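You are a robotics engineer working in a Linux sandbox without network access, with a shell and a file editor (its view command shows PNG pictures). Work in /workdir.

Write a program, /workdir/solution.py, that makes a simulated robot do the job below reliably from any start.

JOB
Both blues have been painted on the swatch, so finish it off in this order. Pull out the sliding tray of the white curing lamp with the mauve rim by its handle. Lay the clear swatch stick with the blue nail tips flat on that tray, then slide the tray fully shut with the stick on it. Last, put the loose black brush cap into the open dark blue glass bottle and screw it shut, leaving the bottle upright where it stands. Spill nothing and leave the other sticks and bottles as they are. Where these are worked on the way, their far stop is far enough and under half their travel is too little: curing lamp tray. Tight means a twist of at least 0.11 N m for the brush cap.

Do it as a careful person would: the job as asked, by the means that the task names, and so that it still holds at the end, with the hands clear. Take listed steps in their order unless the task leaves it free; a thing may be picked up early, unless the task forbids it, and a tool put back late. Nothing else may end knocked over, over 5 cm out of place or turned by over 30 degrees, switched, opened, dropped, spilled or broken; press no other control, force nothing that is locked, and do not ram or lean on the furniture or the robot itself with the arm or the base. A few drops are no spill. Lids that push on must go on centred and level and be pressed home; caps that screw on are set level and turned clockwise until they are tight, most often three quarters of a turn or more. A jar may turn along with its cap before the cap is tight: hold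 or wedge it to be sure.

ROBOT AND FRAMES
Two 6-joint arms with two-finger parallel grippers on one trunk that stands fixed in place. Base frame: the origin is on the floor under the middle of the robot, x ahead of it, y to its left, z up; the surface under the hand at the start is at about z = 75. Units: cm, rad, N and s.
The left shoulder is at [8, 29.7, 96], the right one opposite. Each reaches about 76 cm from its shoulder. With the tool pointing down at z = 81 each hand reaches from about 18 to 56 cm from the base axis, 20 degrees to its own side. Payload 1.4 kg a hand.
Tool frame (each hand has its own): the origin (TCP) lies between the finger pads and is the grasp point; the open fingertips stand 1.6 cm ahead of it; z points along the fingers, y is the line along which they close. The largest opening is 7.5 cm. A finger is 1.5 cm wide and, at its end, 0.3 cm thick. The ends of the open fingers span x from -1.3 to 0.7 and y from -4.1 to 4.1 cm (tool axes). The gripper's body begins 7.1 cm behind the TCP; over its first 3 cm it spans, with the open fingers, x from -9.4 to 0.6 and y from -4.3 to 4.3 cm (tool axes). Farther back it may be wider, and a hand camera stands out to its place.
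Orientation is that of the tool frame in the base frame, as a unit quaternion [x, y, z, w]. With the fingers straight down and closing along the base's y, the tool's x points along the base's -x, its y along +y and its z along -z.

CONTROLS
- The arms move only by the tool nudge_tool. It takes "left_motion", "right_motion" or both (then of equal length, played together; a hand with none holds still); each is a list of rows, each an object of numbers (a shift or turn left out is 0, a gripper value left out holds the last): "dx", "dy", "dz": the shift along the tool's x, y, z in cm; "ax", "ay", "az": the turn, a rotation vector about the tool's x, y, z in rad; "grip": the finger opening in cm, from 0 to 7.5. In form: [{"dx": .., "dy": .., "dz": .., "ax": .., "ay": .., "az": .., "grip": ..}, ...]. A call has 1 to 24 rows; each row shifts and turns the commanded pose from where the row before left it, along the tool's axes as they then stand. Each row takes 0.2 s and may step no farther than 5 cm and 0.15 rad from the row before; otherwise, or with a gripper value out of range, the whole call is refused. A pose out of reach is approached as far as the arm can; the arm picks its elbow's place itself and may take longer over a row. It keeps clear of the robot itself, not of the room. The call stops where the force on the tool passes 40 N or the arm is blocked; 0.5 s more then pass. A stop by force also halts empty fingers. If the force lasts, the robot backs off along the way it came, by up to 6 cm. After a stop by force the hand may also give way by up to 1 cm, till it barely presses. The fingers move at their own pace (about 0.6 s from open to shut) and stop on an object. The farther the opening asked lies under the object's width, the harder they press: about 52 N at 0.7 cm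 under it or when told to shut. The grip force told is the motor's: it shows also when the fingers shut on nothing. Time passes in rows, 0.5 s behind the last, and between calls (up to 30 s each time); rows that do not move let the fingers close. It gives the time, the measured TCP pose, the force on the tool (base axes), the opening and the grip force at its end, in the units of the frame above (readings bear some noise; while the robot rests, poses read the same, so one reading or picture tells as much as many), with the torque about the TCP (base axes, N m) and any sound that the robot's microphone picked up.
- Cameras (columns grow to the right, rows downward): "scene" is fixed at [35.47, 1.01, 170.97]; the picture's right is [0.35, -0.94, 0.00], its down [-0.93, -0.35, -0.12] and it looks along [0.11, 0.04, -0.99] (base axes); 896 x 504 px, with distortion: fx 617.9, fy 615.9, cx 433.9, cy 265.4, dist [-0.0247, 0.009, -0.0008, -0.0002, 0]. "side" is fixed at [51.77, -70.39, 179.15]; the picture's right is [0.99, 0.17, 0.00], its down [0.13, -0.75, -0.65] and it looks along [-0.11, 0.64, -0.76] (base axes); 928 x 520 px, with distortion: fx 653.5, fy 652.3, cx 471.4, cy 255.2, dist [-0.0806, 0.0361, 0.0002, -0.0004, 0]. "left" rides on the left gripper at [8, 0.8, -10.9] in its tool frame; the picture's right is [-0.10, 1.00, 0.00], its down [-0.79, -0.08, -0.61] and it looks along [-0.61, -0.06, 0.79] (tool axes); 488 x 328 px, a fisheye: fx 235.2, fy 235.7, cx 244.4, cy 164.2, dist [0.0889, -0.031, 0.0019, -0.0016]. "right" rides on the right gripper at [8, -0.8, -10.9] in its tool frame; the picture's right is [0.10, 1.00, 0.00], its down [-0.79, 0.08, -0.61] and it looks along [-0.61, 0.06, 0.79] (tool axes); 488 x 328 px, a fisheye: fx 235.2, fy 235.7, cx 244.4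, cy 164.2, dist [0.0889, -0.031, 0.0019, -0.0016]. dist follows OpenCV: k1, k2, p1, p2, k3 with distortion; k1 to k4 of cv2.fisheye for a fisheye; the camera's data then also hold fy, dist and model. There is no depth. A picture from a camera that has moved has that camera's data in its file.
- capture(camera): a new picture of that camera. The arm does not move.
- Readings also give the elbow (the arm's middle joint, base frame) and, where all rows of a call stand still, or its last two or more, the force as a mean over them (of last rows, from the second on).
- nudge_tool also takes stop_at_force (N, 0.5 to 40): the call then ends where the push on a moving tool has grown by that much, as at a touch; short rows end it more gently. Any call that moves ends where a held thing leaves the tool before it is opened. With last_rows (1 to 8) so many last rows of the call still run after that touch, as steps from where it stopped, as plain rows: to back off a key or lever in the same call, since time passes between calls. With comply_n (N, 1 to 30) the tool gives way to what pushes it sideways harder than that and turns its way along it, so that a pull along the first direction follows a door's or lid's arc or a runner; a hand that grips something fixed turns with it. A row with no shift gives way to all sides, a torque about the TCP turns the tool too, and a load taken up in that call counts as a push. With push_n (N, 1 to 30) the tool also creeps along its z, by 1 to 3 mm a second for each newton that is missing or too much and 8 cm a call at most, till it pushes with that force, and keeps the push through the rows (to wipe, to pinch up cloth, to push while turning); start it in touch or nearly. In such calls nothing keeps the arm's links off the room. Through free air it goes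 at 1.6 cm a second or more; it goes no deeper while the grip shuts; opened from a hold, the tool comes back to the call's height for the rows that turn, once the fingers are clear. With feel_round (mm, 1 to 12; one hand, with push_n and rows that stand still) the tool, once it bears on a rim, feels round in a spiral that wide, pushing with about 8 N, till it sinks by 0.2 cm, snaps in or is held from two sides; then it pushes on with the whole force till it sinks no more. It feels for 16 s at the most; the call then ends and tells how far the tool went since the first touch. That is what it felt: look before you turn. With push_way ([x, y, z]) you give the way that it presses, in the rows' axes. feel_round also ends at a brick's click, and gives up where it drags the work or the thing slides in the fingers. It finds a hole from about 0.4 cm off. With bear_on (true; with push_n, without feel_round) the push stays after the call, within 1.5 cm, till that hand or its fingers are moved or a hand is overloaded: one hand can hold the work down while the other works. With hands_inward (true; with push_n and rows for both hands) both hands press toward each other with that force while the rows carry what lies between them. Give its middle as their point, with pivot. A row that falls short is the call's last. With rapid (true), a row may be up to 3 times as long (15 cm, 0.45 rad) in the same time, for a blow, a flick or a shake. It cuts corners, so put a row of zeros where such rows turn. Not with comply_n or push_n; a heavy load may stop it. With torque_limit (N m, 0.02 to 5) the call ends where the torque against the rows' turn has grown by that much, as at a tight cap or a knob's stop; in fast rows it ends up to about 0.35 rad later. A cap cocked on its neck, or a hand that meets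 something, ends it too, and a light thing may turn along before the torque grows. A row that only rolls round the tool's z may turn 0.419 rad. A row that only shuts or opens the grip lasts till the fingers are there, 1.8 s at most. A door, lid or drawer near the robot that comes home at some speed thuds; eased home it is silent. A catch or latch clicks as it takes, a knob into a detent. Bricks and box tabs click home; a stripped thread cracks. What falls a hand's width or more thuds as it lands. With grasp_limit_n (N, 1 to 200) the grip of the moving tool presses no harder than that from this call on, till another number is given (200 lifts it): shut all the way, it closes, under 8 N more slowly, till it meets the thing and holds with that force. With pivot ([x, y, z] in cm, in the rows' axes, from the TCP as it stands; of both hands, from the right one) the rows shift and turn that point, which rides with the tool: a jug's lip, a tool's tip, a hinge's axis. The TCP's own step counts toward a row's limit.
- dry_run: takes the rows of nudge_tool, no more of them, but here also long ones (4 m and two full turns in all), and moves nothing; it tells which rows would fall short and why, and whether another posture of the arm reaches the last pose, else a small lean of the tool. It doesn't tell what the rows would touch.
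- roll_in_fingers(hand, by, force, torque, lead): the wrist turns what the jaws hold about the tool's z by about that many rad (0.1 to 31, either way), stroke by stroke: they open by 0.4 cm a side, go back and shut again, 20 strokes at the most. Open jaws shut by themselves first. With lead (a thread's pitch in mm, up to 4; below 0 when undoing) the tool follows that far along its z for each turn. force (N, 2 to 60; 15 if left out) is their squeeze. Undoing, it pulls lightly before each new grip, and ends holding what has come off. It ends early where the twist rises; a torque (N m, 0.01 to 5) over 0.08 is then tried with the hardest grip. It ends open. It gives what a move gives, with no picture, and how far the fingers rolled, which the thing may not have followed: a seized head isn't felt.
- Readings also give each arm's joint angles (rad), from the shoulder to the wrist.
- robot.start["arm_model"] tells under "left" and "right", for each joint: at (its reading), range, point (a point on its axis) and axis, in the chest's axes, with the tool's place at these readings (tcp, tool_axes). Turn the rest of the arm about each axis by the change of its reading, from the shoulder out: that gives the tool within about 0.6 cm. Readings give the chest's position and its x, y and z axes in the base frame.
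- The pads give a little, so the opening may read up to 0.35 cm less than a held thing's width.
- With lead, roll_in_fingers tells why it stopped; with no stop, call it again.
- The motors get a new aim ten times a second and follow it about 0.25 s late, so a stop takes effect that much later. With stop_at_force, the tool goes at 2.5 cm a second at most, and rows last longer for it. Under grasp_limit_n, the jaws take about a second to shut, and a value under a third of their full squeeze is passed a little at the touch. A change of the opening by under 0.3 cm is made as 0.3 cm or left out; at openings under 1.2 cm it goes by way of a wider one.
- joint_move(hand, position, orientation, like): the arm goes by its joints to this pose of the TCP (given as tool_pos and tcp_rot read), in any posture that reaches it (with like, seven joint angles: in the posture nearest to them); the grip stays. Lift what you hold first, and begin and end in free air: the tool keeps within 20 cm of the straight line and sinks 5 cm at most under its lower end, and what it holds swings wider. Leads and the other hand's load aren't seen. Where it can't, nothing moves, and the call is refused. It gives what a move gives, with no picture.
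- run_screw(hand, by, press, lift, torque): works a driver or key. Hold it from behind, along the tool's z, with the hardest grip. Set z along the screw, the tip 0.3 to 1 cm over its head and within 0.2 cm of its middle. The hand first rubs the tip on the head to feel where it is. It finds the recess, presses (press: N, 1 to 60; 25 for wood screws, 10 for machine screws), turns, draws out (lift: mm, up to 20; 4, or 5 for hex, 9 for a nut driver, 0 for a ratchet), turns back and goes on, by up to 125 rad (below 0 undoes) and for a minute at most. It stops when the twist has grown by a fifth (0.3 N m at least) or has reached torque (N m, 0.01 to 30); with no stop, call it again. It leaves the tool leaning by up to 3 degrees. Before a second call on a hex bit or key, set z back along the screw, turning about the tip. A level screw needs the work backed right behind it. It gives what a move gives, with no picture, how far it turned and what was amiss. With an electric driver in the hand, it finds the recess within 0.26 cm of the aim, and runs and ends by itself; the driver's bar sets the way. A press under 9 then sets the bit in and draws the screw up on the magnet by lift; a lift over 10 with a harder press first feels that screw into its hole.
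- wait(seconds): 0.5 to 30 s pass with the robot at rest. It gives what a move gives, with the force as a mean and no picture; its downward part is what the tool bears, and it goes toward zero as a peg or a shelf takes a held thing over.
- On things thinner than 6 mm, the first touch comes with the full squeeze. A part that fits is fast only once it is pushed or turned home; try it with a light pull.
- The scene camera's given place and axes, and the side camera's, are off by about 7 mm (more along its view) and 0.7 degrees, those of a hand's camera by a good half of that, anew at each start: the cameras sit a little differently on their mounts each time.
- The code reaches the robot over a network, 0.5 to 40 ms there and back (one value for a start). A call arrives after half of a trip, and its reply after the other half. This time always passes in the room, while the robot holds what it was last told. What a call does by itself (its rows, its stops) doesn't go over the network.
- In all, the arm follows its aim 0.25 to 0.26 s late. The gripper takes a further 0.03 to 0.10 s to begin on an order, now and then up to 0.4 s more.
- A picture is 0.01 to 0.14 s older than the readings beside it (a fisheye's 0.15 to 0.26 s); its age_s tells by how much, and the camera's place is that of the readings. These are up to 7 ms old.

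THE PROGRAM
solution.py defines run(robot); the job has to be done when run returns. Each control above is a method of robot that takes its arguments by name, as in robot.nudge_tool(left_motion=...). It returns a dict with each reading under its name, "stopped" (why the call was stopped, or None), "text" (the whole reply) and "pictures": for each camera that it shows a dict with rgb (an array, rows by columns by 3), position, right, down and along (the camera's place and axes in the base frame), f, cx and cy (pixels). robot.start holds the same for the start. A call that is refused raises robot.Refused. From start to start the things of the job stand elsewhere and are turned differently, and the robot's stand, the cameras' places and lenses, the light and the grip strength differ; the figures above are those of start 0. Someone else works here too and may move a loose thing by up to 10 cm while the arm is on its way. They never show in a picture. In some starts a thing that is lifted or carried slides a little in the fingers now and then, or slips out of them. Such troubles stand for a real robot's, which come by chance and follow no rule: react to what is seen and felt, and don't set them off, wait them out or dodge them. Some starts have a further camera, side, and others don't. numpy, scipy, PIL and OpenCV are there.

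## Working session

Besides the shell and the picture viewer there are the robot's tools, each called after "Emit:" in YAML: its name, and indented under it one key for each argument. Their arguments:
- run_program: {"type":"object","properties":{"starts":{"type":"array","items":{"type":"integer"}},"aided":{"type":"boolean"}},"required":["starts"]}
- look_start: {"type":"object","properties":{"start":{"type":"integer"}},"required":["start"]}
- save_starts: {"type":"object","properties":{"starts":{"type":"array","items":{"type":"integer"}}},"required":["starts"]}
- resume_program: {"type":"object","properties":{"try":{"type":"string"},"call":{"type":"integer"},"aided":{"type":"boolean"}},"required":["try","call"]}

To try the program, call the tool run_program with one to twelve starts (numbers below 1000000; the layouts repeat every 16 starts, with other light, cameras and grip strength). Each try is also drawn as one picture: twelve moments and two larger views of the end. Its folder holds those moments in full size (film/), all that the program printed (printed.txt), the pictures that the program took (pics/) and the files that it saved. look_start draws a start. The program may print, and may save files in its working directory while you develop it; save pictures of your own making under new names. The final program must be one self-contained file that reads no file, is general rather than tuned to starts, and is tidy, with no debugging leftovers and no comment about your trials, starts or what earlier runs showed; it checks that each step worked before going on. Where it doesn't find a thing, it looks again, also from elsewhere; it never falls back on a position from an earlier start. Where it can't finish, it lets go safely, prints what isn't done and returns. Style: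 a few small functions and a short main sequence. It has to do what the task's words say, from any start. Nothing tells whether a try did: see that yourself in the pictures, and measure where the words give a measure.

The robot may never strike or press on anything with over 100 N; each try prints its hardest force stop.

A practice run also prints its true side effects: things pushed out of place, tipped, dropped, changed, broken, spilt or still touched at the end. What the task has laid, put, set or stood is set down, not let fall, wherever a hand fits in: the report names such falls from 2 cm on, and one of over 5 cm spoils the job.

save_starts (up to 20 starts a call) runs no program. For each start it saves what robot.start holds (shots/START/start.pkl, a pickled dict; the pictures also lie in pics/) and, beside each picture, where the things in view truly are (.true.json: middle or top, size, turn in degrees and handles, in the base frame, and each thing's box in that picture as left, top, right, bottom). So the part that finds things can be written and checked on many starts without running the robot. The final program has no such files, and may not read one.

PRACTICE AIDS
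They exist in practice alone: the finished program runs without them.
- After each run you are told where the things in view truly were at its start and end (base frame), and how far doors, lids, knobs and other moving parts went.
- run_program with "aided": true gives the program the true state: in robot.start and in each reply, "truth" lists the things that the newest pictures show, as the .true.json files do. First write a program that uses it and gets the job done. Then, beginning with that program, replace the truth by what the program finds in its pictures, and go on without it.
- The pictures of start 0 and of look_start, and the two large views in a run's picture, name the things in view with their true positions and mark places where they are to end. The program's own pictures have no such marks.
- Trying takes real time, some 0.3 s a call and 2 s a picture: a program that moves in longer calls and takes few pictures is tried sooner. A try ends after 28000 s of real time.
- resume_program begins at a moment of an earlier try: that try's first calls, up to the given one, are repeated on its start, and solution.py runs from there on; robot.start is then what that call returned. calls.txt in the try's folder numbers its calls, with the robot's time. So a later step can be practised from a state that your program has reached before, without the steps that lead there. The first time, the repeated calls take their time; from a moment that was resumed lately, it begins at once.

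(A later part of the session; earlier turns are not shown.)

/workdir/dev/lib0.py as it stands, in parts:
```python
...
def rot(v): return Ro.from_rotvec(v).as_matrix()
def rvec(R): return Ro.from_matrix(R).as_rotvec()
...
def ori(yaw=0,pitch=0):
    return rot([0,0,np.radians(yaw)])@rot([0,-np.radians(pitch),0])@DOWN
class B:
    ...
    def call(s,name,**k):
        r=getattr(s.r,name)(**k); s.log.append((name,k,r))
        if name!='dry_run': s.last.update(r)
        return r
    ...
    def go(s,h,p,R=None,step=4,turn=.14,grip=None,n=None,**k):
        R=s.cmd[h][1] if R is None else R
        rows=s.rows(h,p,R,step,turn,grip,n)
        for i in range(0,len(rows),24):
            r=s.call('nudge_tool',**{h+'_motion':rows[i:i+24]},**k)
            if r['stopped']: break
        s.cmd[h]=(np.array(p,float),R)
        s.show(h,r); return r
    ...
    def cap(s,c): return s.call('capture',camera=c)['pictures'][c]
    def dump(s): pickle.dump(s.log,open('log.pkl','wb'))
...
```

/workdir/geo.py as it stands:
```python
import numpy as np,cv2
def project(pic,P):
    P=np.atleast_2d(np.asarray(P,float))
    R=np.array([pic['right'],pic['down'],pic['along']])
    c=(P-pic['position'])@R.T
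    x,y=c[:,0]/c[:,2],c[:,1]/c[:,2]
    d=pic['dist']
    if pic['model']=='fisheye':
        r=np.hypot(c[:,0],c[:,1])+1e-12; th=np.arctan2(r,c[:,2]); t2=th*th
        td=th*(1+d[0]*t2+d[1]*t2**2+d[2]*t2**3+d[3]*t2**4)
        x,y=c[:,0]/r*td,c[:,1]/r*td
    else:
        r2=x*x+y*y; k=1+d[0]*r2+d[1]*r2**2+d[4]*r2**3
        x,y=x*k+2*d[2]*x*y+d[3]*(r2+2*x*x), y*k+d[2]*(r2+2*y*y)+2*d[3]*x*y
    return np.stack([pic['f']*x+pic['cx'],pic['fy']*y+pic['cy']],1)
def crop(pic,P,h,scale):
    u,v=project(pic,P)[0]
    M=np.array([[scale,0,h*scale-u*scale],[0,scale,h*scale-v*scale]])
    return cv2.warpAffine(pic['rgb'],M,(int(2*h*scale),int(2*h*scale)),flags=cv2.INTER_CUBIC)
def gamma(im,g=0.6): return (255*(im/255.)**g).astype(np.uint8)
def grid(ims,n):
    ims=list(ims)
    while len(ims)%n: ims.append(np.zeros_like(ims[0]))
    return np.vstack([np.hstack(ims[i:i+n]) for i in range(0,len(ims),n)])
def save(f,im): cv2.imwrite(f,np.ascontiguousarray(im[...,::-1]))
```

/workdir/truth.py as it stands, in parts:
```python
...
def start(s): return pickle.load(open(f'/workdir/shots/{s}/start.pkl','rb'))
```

Emit:
run_program:
  starts: [0]
  aided: true

```text
start 0: the program ran to its end; ended at 27 s after 46 calls; force stops 0; side effects: none; picture: runs/002_start0/film.png
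truly, at the start (base frame, cm): curing lamp tray middle [70.7, 14.5, 76.2], slid to 0.0 (shut 0.0, open 12.5); blue swatch stick middle [45.8, 19.4, 75.2], turned -151.0 degrees; curing lamp bed top [72.0, 14.5, 76.2], turned -90.0 degrees; blue polish bottle middle [46.3, 1.4, 77.6], turned -166.0 degrees; brush cap middle [41.7, -10.2, 75.9], turned -90.0 degrees; practice tip stick middle [51.3, 40.3, 75.2], turned -90.0 degrees; practice tip stick middle [54.4, 40.2, 75.2], turned -92.0 degrees; practice tip stick middle [57.5, 39.0, 75.2], turned -89.0 degrees; thirty second button middle [67.5, 18.1, 84.3], slid to -0.0 (shut 0.0, open 0.2); sixty second button middle [67.5, 14.5, 84.3], slid to -0.0 (shut 0.0, open 0.2); dryer fan middle [67.6, 37.5, 83.2], turned to -0.0 degrees (shut 0.0, open 360.0); ninety-nine second button middle [67.5, 10.9, 84.3], slid to -0.0 (shut 0.0, open 0.2); yellow swatch stick middle [59.5, -2.4, 75.3], turned 179.0 degrees; nail dryer middle [68.0, 37.5, 79.9], turned -90.0 degrees; brush cap middle [57.8, -22.4, 76.0], turned -47.0 degrees; green swatch stick middle [58.1, -26.3, 75.3], turned -177.0 degrees
truly, at the end (base frame, cm): curing lamp tray middle [70.7, 14.5, 76.2], slid to 0.0 (shut 0.0, open 12.5); blue swatch stick middle [45.8, 19.4, 75.2], turned -151.0 degrees; curing lamp bed top [72.0, 14.5, 76.2], turned -90.0 degrees; blue polish bottle middle [46.3, 1.4, 77.6], turned -166.0 degrees; brush cap middle [41.7, -10.2, 75.9], turned -90.0 degrees; yellow swatch stick middle [59.5, -2.4, 75.3], turned 179.0 degrees; practice tip stick middle [51.3, 40.3, 75.2], turned -90.0 degrees; practice tip stick middle [54.4, 40.2, 75.2], turned -92.0 degrees; brush cap middle [57.8, -22.4, 76.0], turned -47.0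 degrees; practice tip stick middle [57.5, 39.0, 75.2], turned -89.0 degrees; ninety-nine second button middle [67.5, 10.9, 84.3], slid to -0.0 (shut 0.0, open 0.2); green swatch stick middle [58.1, -26.3, 75.3], turned -177.0 degrees; sixty second button middle [67.5, 14.5, 84.3], slid to -0.0 (shut 0.0, open 0.2); dryer fan middle [67.6, 37.5, 83.2], turned to -0.0 degrees (shut 0.0, open 360.0); thirty second button middle [67.5, 18.1, 84.3], slid to -0.0 (shut 0.0, open 0.2); blue gel bottle middle [65.4, -23.9, 77.7], turned -4.0 degrees
truly, parts that move: curing lamp tray slides from 0 (shut) to 125 (open) mm: 0 at the start, 0 to 0 on the way, 0 at the end; thirty second button slides from 0 (shut) to 2 (open) mm: -0 at the start, -0 to -0 on the way, -0 at the end; sixty second button slides from 0 (shut) to 2 (open) mm: -0 at the start, -0 to -0 on the way, -0 at the end; dryer fan turns from 0 (shut) to 360 (open) degrees: -0 at the start, -0 to -0 on the way, -0 at the end; ninety-nine second button slides from 0 (shut) to 2 (open) mm: -0 at the start, -0 to -0 on the way, -0 at the end; dryer switch turns from -12 (shut) to 12 (open) degrees: -12 at the start, -12 to -12 on the way, -12 at the end
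2] err [0.06 0.06 0.12] rot [-0.23 -0.34 -0.11] F [1.1, -0.2, 0.9] T [-0.02, -0.03, -0.05] o 7.52 0.0 None []
19 left t 13.7 pos [45.74 19.28 82.35] err [-0.26 -0.12  0.35] rot [-0.05 -0.25 -0.76] F [-8.4, -0.1, 0.7] T [0.0, 0.04, -0.05] o 7.52 0.0 None []
23 left t 15.6 pos [51.85 14.59 83.41] err [-0.15  0.09 -0.59] rot [-0.31  1.04  0.27] F [7.2, -1.4, -1.3] T [-0.05, 0.08, 0.0] o 7.52 0.1 None []
27 left t 16.6 pos [57.92 14.26 80.49] err [-0.08 -0.24  0.49] rot [-0.34 -0.85  0.38] F [-10.6, 3.5, 0.6] T [-0.01, -0.15, 0.04] o 7.52 0.0 None []
31 left t 19.1 pos [40.02 29.9  94.46] err [ 0.02 -0.1  -0.54] rot [ 0.34  0.57 -0.11] F [-3.2, -0.1, -2.0] T [-0.03, -0.08, -0.03] o 7.52 0.0 None []
32 right t 20.7 pos [ 40.82 -10.24  85.12] err [-0.18 -0.04  0.12] rot [ 0.   -0.34  0.  ] F [-8.0, -3.2, -0.6] T [-0.05, -0.04, -0.05] o 7.52 0.0 None []
34 right t 22.0 pos [ 40.05 -10.29  79.62] err [ 0.05 -0.09 -0.38] rot [-0.14  0.68  0.08] F [5.6, 3.2, -2.9] T [0.0, 0.11, 0.05] o 7.52 0.0 None []
37 right t 23.5 pos [46.18 -2.86 88.09] err [0.18 0.14 0.09] rot [ 1.38 -3.55  0.46] F [-8.7, -4.6, -1.7] T [0.05, -0.17, 0.02] o 7.52 0.1 None []
38 right t 24.2 pos [47.87 -1.07 86.08] err [ 1.57 -2.47  2.08] rot [ 3.21 -6.54 -0.23] F [-6.0, -4.3, -1.4] T [0.37, -0.64, 0.01] o 7.52 0.0 None []
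42 right t 25.7 pos [42.28 -2.13 84.37] err [-0.72 -3.53  1.37] rot [-0.53 -0.13  0.21] F [5.8, 4.0, -0.6] T [-0.01, 0.09, 0.01] o 7.52 0.0 None []
every row is in reach
right hand would fall short: row 1 (row 1: joint 4 at its end (1 is at the shoulder); short by 2.6 cm and 0.803 rad; no clear posture reaches the last pose from here) dict_keys(['stopped', 'text', 'right hand would fall short', 'truth', 'pictures'])
time: 26.8
left_tool_pos: [40.04, 29.93, 94.49]
left_tcp_rot: [0.001, 1.0, 0.003, -0.004]
left_force: [1.4, -0.3, -1.3]
left_mean force: [1.27, -0.65, -0.74]
left_wrist_torque: [0.03, 0.0, 0.02]
left_opening: 7.52
left_grasp_force: 0.1
left_joint angles: [0.005, 0.449, 0.0, 1.414, 1.288, 1.578, 0.003]
left_elbow: [19.4, 29.9, 119.8]
right_tool_pos: [42.29, -2.1, 84.32]
right_tcp_rot: [-0.004, 0.965, -0.003, 0.261]
right_force: [5.9, 4.7, -0.8]
right_mean force: [5.78, 5.48, -0.89]
right_wrist_torque: [-0.05, 0.1, 0.05]
right_opening: 7.52
right_grasp_force: 0.0
right_joint angles: [0.723, 0.578, 0.0, 1.662, 0.492, 1.915, 0.644]
right_elbow: [18.29, -19.09, 118.11]
chest position: [-0.01, -0.01, 95.99]
chest axes: [[1.0, 0.0, 0.0], [0.0, 1.0, 0.0], [0.0, 0.0, 1.0]]
```

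```bash
cd /workdir; ls runs/002_start0 runs/002_start0/pics | head -80; head -c 4500 runs/002_start0/printed.txt
```

```text
runs/002_start0:
calls.txt
film
film.png
log.pkl
pics
printed.txt
solution.py

runs/002_start0/pics:
000_left.json
000_left.png
000_right.json
000_right.png
000_scene.json
000_scene.png
000_side.json
000_side.png
014_left.json
014_left.png
016_left.json
016_left.png
019_left.json
019_left.png
022_left.json
022_left.png
023_scene.json
023_scene.png
024_side.json
024_side.png
026_left.json
026_left.png
027_scene.json
027_scene.png
028_side.json
028_side.png
030_left.json
030_left.png
031_scene.json
031_scene.png
032_side.json
032_side.png
035_right.json
035_right.png
038_right.json
038_right.png
039_side.json
039_side.png
042_right.json
042_right.png
043_side.json
043_side.png
044_scene.json
044_scene.png
046_right.json
046_right.png
16
1 left t 1.2 pos [39.83 20.25 92.15] err [-0.17  0.25  0.15] rot [-0.11 -0.23  0.11] F [-3.2, 2.7, -0.5] T [0.0, -0.01, -0.03] o 7.52 0.1 None []
time: 1.2
left_tool_pos: [39.83, 20.25, 92.15]
left_tcp_rot: [-0.001, 1.0, -0.001, 0.002]
left_force: [-3.2, 2.7, -0.5]
left_wrist_torque: [0.0, -0.01, -0.03]
left_opening: 7.52
left_grasp_force: 0.1
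left_joint angles: [0.25, 0.485, 0.0, 1.45, 1.201, 1.569, 0.25]
left_elbow: [19.91, 26.49, 119.29]
right_tool_pos: [26.39, -7.38, 97.99]
right_tcp_rot: [0.0, 1.0, 0.0, 0.003]
right_force: [0.3, -0.4, -0.1]
right_wrist_torque: [0.01, -0.02, 0.02]
right_opening: 7.52
right_grasp_force: 0.0
right_joint angles: [0.742, 0.237, 0.0, 1.559, 1.34, 1.576, 0.742]
right_elbow: [12.0, -24.51, 121.71]
left joints allow a turn about the tool's z of: [2.443, -1.745]
chest position: [-0.01, -0.01, 95.99]
chest axes: [[1.0, 0.0, 0.0], [0.0, 1.0, 0.0], [0.0, 0.0, 1.0]]
dict_keys(['stopped', 'text', 'time', 'left_tool_pos', 'left_tcp_rot', 'left_force', 'left_wrist_torque', 'left_opening', 'left_grasp_force', 'left_joint angles', 'left_elbow', 'right_tool_pos', 'right_tcp_rot', 'right_force', 'right_wrist_torque', 'right_opening', 'right_grasp_force', 'right_joint angles', 'right_elbow', "left joints allow a turn about the tool's z of", 'chest position', 'chest axes', 'truth', 'pictures'])
2 left t 1.9 pos [39.85 20.18 92.15] err [-0.15  0.18  0.15] rot [-0.11 -0.23  0.  ] F [-3.6, 1.8, -1.3] T [0.0, 0.02, -0.06] o 7.52 0.0 None []
3 left t 2.6 pos [39.85 20.18 92.15] err [-0.15  0.18  0.15] rot [-0.11 -0.34  0.  ] F [-4.7, 2.6, -0.8] T [0.03, 0.02, 0.0] o 7.52 0.1 None []
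4 left t 3.3 pos [39.89 20.32 92.11] err [-0.11  0.12  0.11] rot [-0.11 -0.23  0.23] F [-7.5, 1.7, -1.1] T [0.01, 0.01, 0.01] o 7.52 0.2 None []
5 left t 4.0 pos [39.91 20.36 92.11] err [-0.09 -0.04  0.11] rot [-0.11 -0.34  0.23] F [-3.1, -0.2, -1.6] T [0.02, -0.04, 0.03] o 7.52 0.2 None []
6 left t 4.8 pos [39.93 20.45 92.15] err [-0.07 -0.15  0.15] rot [-0.11 -0.34  0.11] F [-0.1, -0.7, 0.2] T [0.01, 0.01, 0.02] o 7.52 0.1 None []
7 left t 5.5 pos [39.92 20.36 92.16] err [-0.08 -0.04  0.16] rot [-0.23 -0.34  0.  ] F [0.1, 0.9, 0.3] T [0.03, 0.0, 0.05] o 7.52 0.0 None []
8 left t 6.2 pos [39.9  20.3  92.15] err [-0.1   0.1   0.15] rot [-0.11 -0.34 -0.11] F [-4.4, 0.0, -0.6] T [0.0, 0.01, -0.03] o 7.52 0.1 None []
9 left t 7.0 pos [39.89 20.2  92.22] err [-0.11  0.2   0.22] rot [-0.23 -0.34  0.  ] F [-2.1, 0.8, 0.3] T [0.03, 0.03, -0.04] o 7.52 0.0 None []
10 left t 7.7 pos [39.91 20.2  92.3 ] err [-0.09  0.2   0.1 ] rot [-0.23 -0.34  0.  ] F [-4.3, 1.5, -3.2] T [-0.03, -0.05, -0.06] o 7.52 0.0 None []
11 left t 8.4 pos [40.   20.2  92.48] err [0.   0.2  0.08] rot [-0.23 -0.46  0.  ] F [-4.6, 2.4, -1.6] T [-0.02, -0.06, 0.0] o 7.52 0.0 None []
12 left t 9.1 pos [39.99 20.16 92.65] err [-0.01  0.16  0.05] rot [-0.23 -0.46  0.  ] F [-4.3, 1.6, -1.0] T [0.0, -0.02, -0.06] o 7.52 0.0 None []
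taken dict_keys(['stopped', 'text', 'taken', 'truth', 'pictures'])
14 left t 10.3 pos [39.99 20.12 92.69] err [-0.01  0.12  0.09] rot [-0.11 -0.23  0.  ] F [-4.4, 2.1, -0.5] T [0.03, -0.1, -0.02] o 1.96 0.2 None []
16 left t 11.2 pos [40.04 20.11 92.7 ] err [0.04 0.11 0.1 ] rot [-0.23 -0.34  0.  ] F [0.4, 0.8, -0.2] T [0.01, 0.01, -0.03] o 0.0 40.2 None []
18 left t 12.4 pos [40.06 20.06 92.72] err [0.06 0.06 0.12] rot [-0.23 -0.34 -0.11] F [1.1, -0.2, 0.9] T [-0.02, -0.03, -0.05] o 7.52 0.0 None []
19 left t 13.7 pos [45.74 19.28 82.35] err [-0.26 -0.12  0.35] rot [-0.05 -0.25 -0.76] F [-8.4, -0.1, 0.7] T [0.0, 0.04, -0.05] o 7.52 0.0 None []
23 left t 15.6 pos [51.85 14.59 83.41] err [-0.15  0.09 -0.59] rot [-0.31  1.04  0.27] F [7.2, -1.4, -1.3] T [-0.05, 0.08, 0.0] o 7.52 0.1 None []
27 left t 16.6 pos [57.92 14.26 80.49] err [-0.08 -0.24  0.49] rot [-0.34 -0.85  0.38] F [-10.6, 3.5, 0.6] T [-0.01, -0.15, 0.04] o 7.52 0.0 None []
31 left t 19.1 pos [40.02 29.9  94.46] err [ 0.02 -0.1  -0.54] rot [ 0.34  0.57 -0.11] F [-3.2, -0.1, -2.0] T [-0.03, -0.08, -0.03] o 7.52 0.0 None []
32 right t 20.7 pos [ 40.82 -10.24  85.12] err [-0.18 -0.04  0.12] rot [ 0.   -0.34  0.  ] F [-8.0, -3.2, -0.6] T [-0.05, -0.04, -0.05] o 7.52 0.0 None []
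34 right t 22.0 pos [ 40.05 -10.29  79.62] err [ 0.05 -0.09 -0.38] rot [-0.14  0.68  0.08] F [5.6, 3.2, -2.9] T [0.0, 0.11, 0.05] o 7.52 0.0 None []
37 right t 23.5 pos [46.18 -2.86 88.09] err [0.18 0.14 0.09] rot [ 1.38 -3.55  0.46] F [-8.7, -4.6, -1.7] T [0.05, -0.17, 0.02] o 7.52 0.1 None []
38 right t 24.2 p
```

```bash
cd /workdir; cat > showlog.py <<'E'
import sys,pickle,glob
from geo import *
def load(run):
    f=glob.glob(f'/workdir/runs/{run}*/log.pkl')[0]
    return pickle.load(open(f,'rb'))
def pics(log,cams=('left','right')):
    return [(i,c,p) for i,(n,k,r) in enumerate(log) if n=='capture' for c,p in r['pictures'].items() if c in cams]
def label(im,t):
    im=im.copy(); cv2.putText(im,str(t),(5,20),0,.6,(255,255,0),2); return im
if __name__=='__main__':
    log=load(sys.argv[1]); cams=sys.argv[2].split(','); sc=float(sys.argv[3]); n=int(sys.argv[4])
    P=pics(log,cams)
    if len(sys.argv)>5: P=eval('P['+sys.argv[5]+']')
    sz=P[0][2]['rgb'].shape
    save('/tmp/a.png',grid([label(cv2.resize(p['rgb'],(int(sz[1]*sc),int(sz[0]*sc)),interpolation=cv2.INTER_CUBIC),f'{i} {c}') for i,c,p in P],n))
E
python3 showlog.py 002 left,right 1.25 3 1:
```

```text
(no output)
```

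View /tmp/a.png

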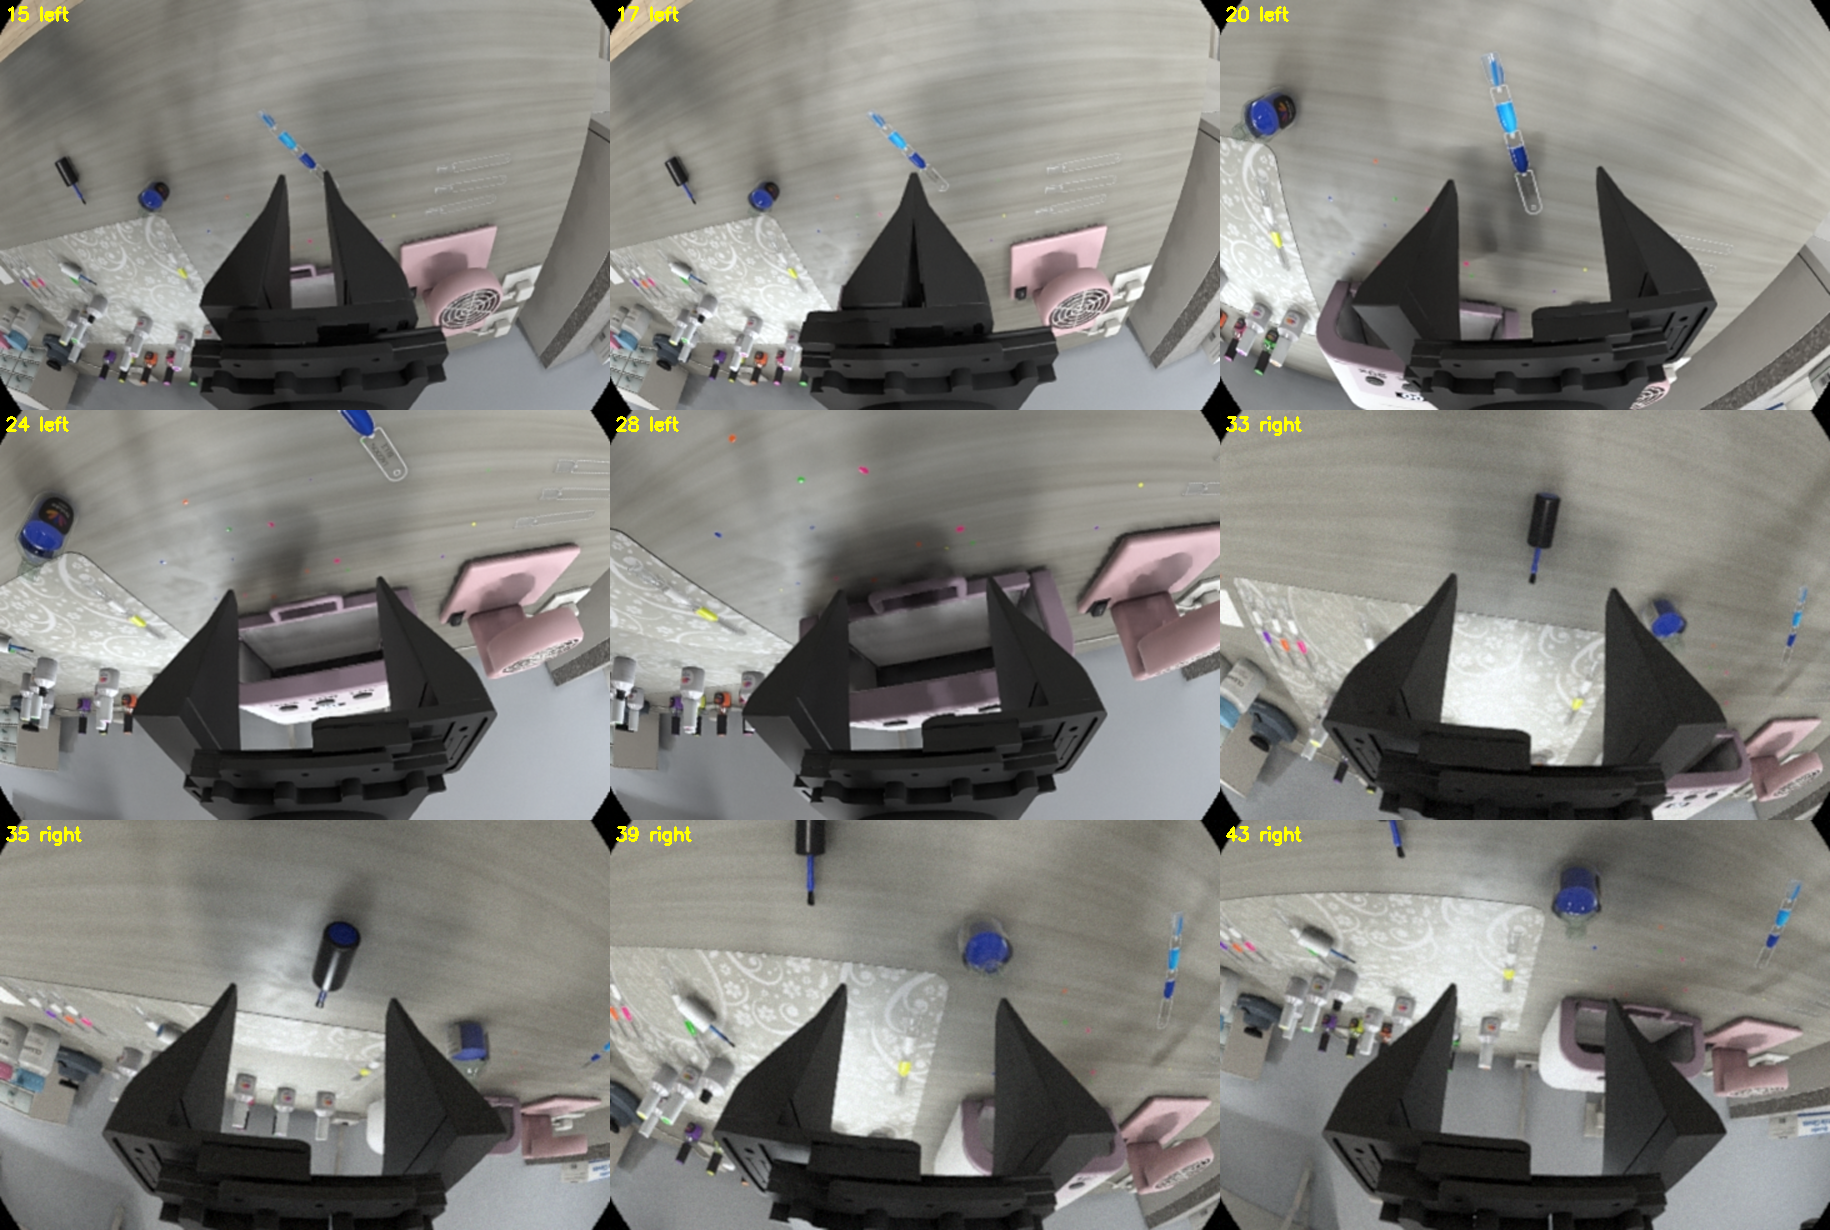

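```bash
cd /workdir; cat >> dev/lib0.py <<'E'
class Kin:
    def __init__(s,start,h):
        m=start['arm_model'][h]; use=[0,1,3,4,5,6]
        C=np.array(start['chest axes']).T; c=np.array(start['chest position'])
        s.at=np.array(m['at'])[use]; s.lim=np.array(m['range'])[use]
        s.pt=np.array(m['point'])[use]@C.T+c; s.ax=np.array(m['axis'])[use]@C.T
        s.ax/=np.linalg.norm(s.ax,axis=1)[:,None]
        s.p=C@m['tcp']+c; s.R=Ro.from_matrix(C@np.array(m['tool_axes']).T).as_matrix()
    def fk(s,q,jac=False):
        R=np.eye(3); t=np.zeros(3); A=[];P=[]
        Rs=Ro.from_rotvec(s.ax*(q-s.at)[:,None]).as_matrix()
        for i in range(6):
            A.append(R@s.ax[i]); P.append(R@s.pt[i]+t)
            t=R@(s.pt[i]-Rs[i]@s.pt[i])+t; R=R@Rs[i]
        p=R@s.p+t
        if jac:
            A=np.array(A);P=np.array(P)
            return p,R@s.R,np.vstack([np.cross(A,p-P).T,A.T]),P
        return p,R@s.R
    def ik(s,p,R,q,margin=.03):
        q=np.array(q,float); W=np.array([1,1,1,20,20,20.])
        for i in range(60):
            pp,RR,J,_=s.fk(q,True); e=np.r_[p-pp,rvec(R@RR.T)]*W
            if np.linalg.norm(e)<.02: return q
            J=J*W[:,None]; d=np.linalg.solve(J.T@J+.5*np.eye(6),J.T@e)
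            q=np.clip(q+d*min(1,.4/np.abs(d).max()),s.lim[:,0]+margin,s.lim[:,1]-margin)
        return None
def joints(r,h): return np.array(r[h+'_joint angles'])[[0,1,3,4,5,6]]
E
cat > /tmp/t.py <<'E'
import sys; sys.path.insert(0,'/workdir/dev')
from lib0 import *; from showlog import load
log=load('002'); st=log[0][2]
K={h:Kin(st,h) for h in('left','right')}
for n,k,r in log[18:]:
    if 'left_tool_pos' in r:
        h='left' if 'left_motion' in k else 'right'
        p,R=K[h].fk(joints(r,h)); print(h,joints(r,h),p-r[h+'_tool_pos'],np.degrees(rvec(R@Ro.from_quat(r[h+'_tcp_rot']).as_matrix().T)))
k=K['left']
print('handle')
for y in(4.5,9.5,14.5):
  for pitch in(20,25,30,35,40,45):
    print(y,pitch,[None if (q:=k.ik(np.array([62.3,y,76.8]),ori(yaw,pitch),k.at)) is None else round(q[2],2) for yaw in(0,-10,-20)])
print('bed')
for y in(4.5,14.5):
  for pitch in(0,10,20,30,40):
    print(y,pitch,[None if (q:=k.ik(np.array([58.5,y,77.8]),ori(yaw,pitch),k.at)) is None else round(q[2],2) for yaw in(0,-20,-45,-60,-90,-110,90)])
print('down at bottle')
for h in K:
  k=K[h]
  for P in([46.3,1.4],[43.3,-6.2],[42.4,-20.7],[31,-24.7],[31.8,-7.5],[40.8,-3.5]):
    print(h,P,''.join('#' if k.ik(np.array([*P,82.5]),ori(yaw,0),[k.at[0],.8,1.2,1,1.57,0]) is not None else '.' for yaw in range(-180,180,10)))
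print('insert')
for h in K:
  k=K[h]
  for P in([46.3,1.4],[43.3,-6.2],[42.4,-20.7],[31,-24.7],[31.8,-7.5],[40.8,-3.5]):
    print(h,P,''.join('#' if any(k.ik(np.array([*P,85]),ori(yaw,-50),[k.at[0],.8,1.2,.5,1.57,r]) is not None for r in(-1.5,0,1.5)) else '.' for yaw in range(-180,180,10)))
E
PYTHONPATH=. python3 /tmp/t.py
```

```text
Traceback (most recent call last):
  File "/tmp/t.py", line 2, in <module>
    from lib0 import *; from showlog import load
    ^^^^^^^^^^^^^^^^^^
  File "/workdir/dev/lib0.py", line 1, in <module>
    import numpy as np, cv2, pickle, time
ModuleNotFoundError: No module named 'cv2'
```

```bash
cd /workdir; echo $PYTHONPATH; PYTHONPATH=$PYTHONPATH:. python3 /tmp/t.py
```

```text
left [0.25 0.49 1.42 1.22 1.57 0.25] [-0.01  0.03 -0.01] [ 0.02 -0.05  0.1 ]
left [0.19 0.78 1.37 0.99 1.57 0.69] [0.01 0.01 0.06] [-0.11 -0.05  0.05]
left [0.35 0.65 1.59 0.43 1.74 0.32] [-0.04  0.   -0.03] [ 0.05 -0.02  0.04]
left [0.32 0.89 1.29 0.45 1.73 0.29] [0.04 0.04 0.01] [-0.06  0.    0.02]
left [0.01 0.45 1.41 1.29 1.58 0.  ] [ 0.   -0.05 -0.02] [ 0.07  0.02 -0.13]
right [0.47 0.72 1.35 1.06 1.57 0.47] [-0.05 -0.01 -0.02] [-0.03  0.11 -0.01]
right [0.59 0.46 2.08 0.17 1.84 0.52] [0.02 0.03 0.03] [ 0.18 -0.08 -0.05]
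right [0.55 1.14 0.46 1.48 1.58 0.54] [-0.02 -0.02 -0.01] [-0.15 -0.02  0.02]
right [0.56 1.25 0.33 1.45 1.58 0.56] [ 0.01 -0.06 -0.02] [-0.06  0.03 -0.  ]
right [0.72 0.58 1.66 0.5  1.92 0.64] [ 0.01 -0.02 -0.01] [-0.07 -0.02  0.04]
right [0.72 0.58 1.66 0.49 1.92 0.64] [ 0.01 -0.05 -0.08] [-0.04 -0.01 -0.1 ]
handle
4.5 20 [None, None, None]
4.5 25 [None, None, None]
4.5 30 [None, None, None]
4.5 35 [np.float64(0.63), np.float64(0.74), np.float64(0.78)]
4.5 40 [np.float64(0.9), np.float64(0.98), np.float64(1.01)]
4.5 45 [np.float64(1.08), np.float64(1.15), np.float64(1.19)]
9.5 20 [None, None, None]
9.5 25 [None, None, None]
9.5 30 [np.float64(0.69), np.float64(0.75), np.float64(0.77)]
9.5 35 [np.float64(0.95), np.float64(1.0), np.float64(1.01)]
9.5 40 [np.float64(1.13), np.float64(1.18), np.float64(1.19)]
9.5 45 [np.float64(1.27), np.float64(1.32), np.float64(1.34)]
14.5 20 [None, None, None]
14.5 25 [np.float64(0.63), np.float64(0.67), np.float64(0.67)]
14.5 30 [np.float64(0.92), np.float64(0.95), np.float64(0.95)]
14.5 35 [np.float64(1.12), np.float64(1.15), np.float64(1.15)]
14.5 40 [np.float64(1.28), np.float64(1.31), np.float64(1.31)]
14.5 45 [np.float64(1.41), np.float64(1.44), np.float64(1.44)]
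bed
4.5 0 [None, None, None, None, None, None, None]
4.5 10 [None, None, None, None, None, None, None]
4.5 20 [None, None, None, None, None, None, None]
4.5 30 [np.float64(0.85), np.float64(0.95), np.float64(0.9), np.float64(0.77), None, None, None]
4.5 40 [np.float64(1.21), np.float64(1.31), np.float64(1.26), np.float64(1.14), None, None, None]
14.5 0 [None, None, None, None, None, None, None]
14.5 10 [None, None, None, None, None, None, None]
14.5 20 [np.float64(0.86), np.float64(0.88), np.float64(0.82), np.float64(0.72), None, None, None]
14.5 30 [np.float64(1.25), np.float64(1.28), np.float64(1.2), np.float64(1.08), np.float64(0.53), None, None]
14.5 40 [np.float64(1.53), np.float64(1.56), np.float64(1.46), np.float64(1.32), np.float64(0.68), None, None]
down at bottle
left [46.3, 1.4] ...#######..........#######.........
left [43.3, -6.2] ..####.................###..........
left [42.4, -20.7] ....................................
left [31, -24.7] ....................................
left [31.8, -7.5] .########################...........
left [40.8, -3.5] ..###########...##########..........
right [46.3, 1.4] ..........#####...............####..
right [43.3, -6.2] ..........########################..
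right [42.4, -20.7] ........########################....
right [31, -24.7] .......#########################....
right [31.8, -7.5] ..........#########################.
right [40.8, -3.5] ..........########################..
insert
left [46.3, 1.4] ..####..................###.........
left [43.3, -6.2] ..##....................###.........
left [42.4, -20.7] ....................................
left [31, -24.7] ....................................
left [31.8, -7.5] ####..................####..........
left [40.8, -3.5] ..###..................####.........
right [46.3, 1.4] ..........###...................###.
right [43.3, -6.2] .........####.................####..
right [42.4, -20.7] .......#####...............######...
right [31, -24.7] .....##########.........##########..
right [31.8, -7.5] .........#######..............######
right [40.8, -3.5] .........#####.................####.
```

```bash
cd /workdir; cat >> dev/lib0.py <<'E'
HULL=np.array([[x,s*y,z] for s in(-1,1) for x,y,z in[(.7,4.1,1.6),(-1.3,4.1,1.6),(-9.6,6.3,-5),(9.5,2.5,-9.5),(12,2.5,-12.5)]])
def path_ok(k,q,p0,R0,p1,R1,zmin=0):
    w=rvec(R0.T@R1); n=max(2,int(max(np.linalg.norm(p1-p0)/3,np.linalg.norm(w)/.15)))
    for t in np.linspace(0,1,n+1)[1:]:
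        p=p0+(p1-p0)*t; R=R0@rot(w*t)
        if (p+HULL@R.T)[:,2].min()<zmin: return None
        q2=k.ik(p,R,q,.08)
        if q2 is None or q2[2]<.45 or np.abs(q2-q).max()>.6: return None
        q=q2
    return q
E
cat > dev/e2.py <<'E'
def run(robot):
    b=B(robot); rng=np.random.default_rng(1)
    try:
        K={h:Kin(robot.start,h) for h in('left','right')}
        park={'left':[28,42,100],'right':[28,-42,100]}
        for h in K: b.go(h,park[h],ori())
        b.cap('scene')
        if 'side' in robot.start['pictures']: b.cap('side')
        for h,sg in(('right',-1),('left',1)):
            b.go(h,[35,sg*15,95],ori())
            n=0
            while n<26:
                p=np.array([rng.uniform(32,58),rng.uniform(-25,5) if sg<0 else rng.uniform(-8,18),rng.uniform(82,94)])
                R=ori(rng.uniform(-100,100),rng.uniform(-45,40))@rot([rng.normal()*.15,0,0])
                if path_ok(K[h],joints(b.last,h),*b.cmd[h],p,R,86 if max(p[0],b.cmd[h][0][0])>45 else 82) is None: continue
                b.go(h,p,R); b.call('wait',seconds=.5); b.cap(h); n+=1
            b.go(h,[35,sg*15,95],ori()); b.go(h,park[h],ori())
    finally: b.dump()
E
cat dev/lib0.py dev/e2.py > solution.py
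```

```text
(no output)
```

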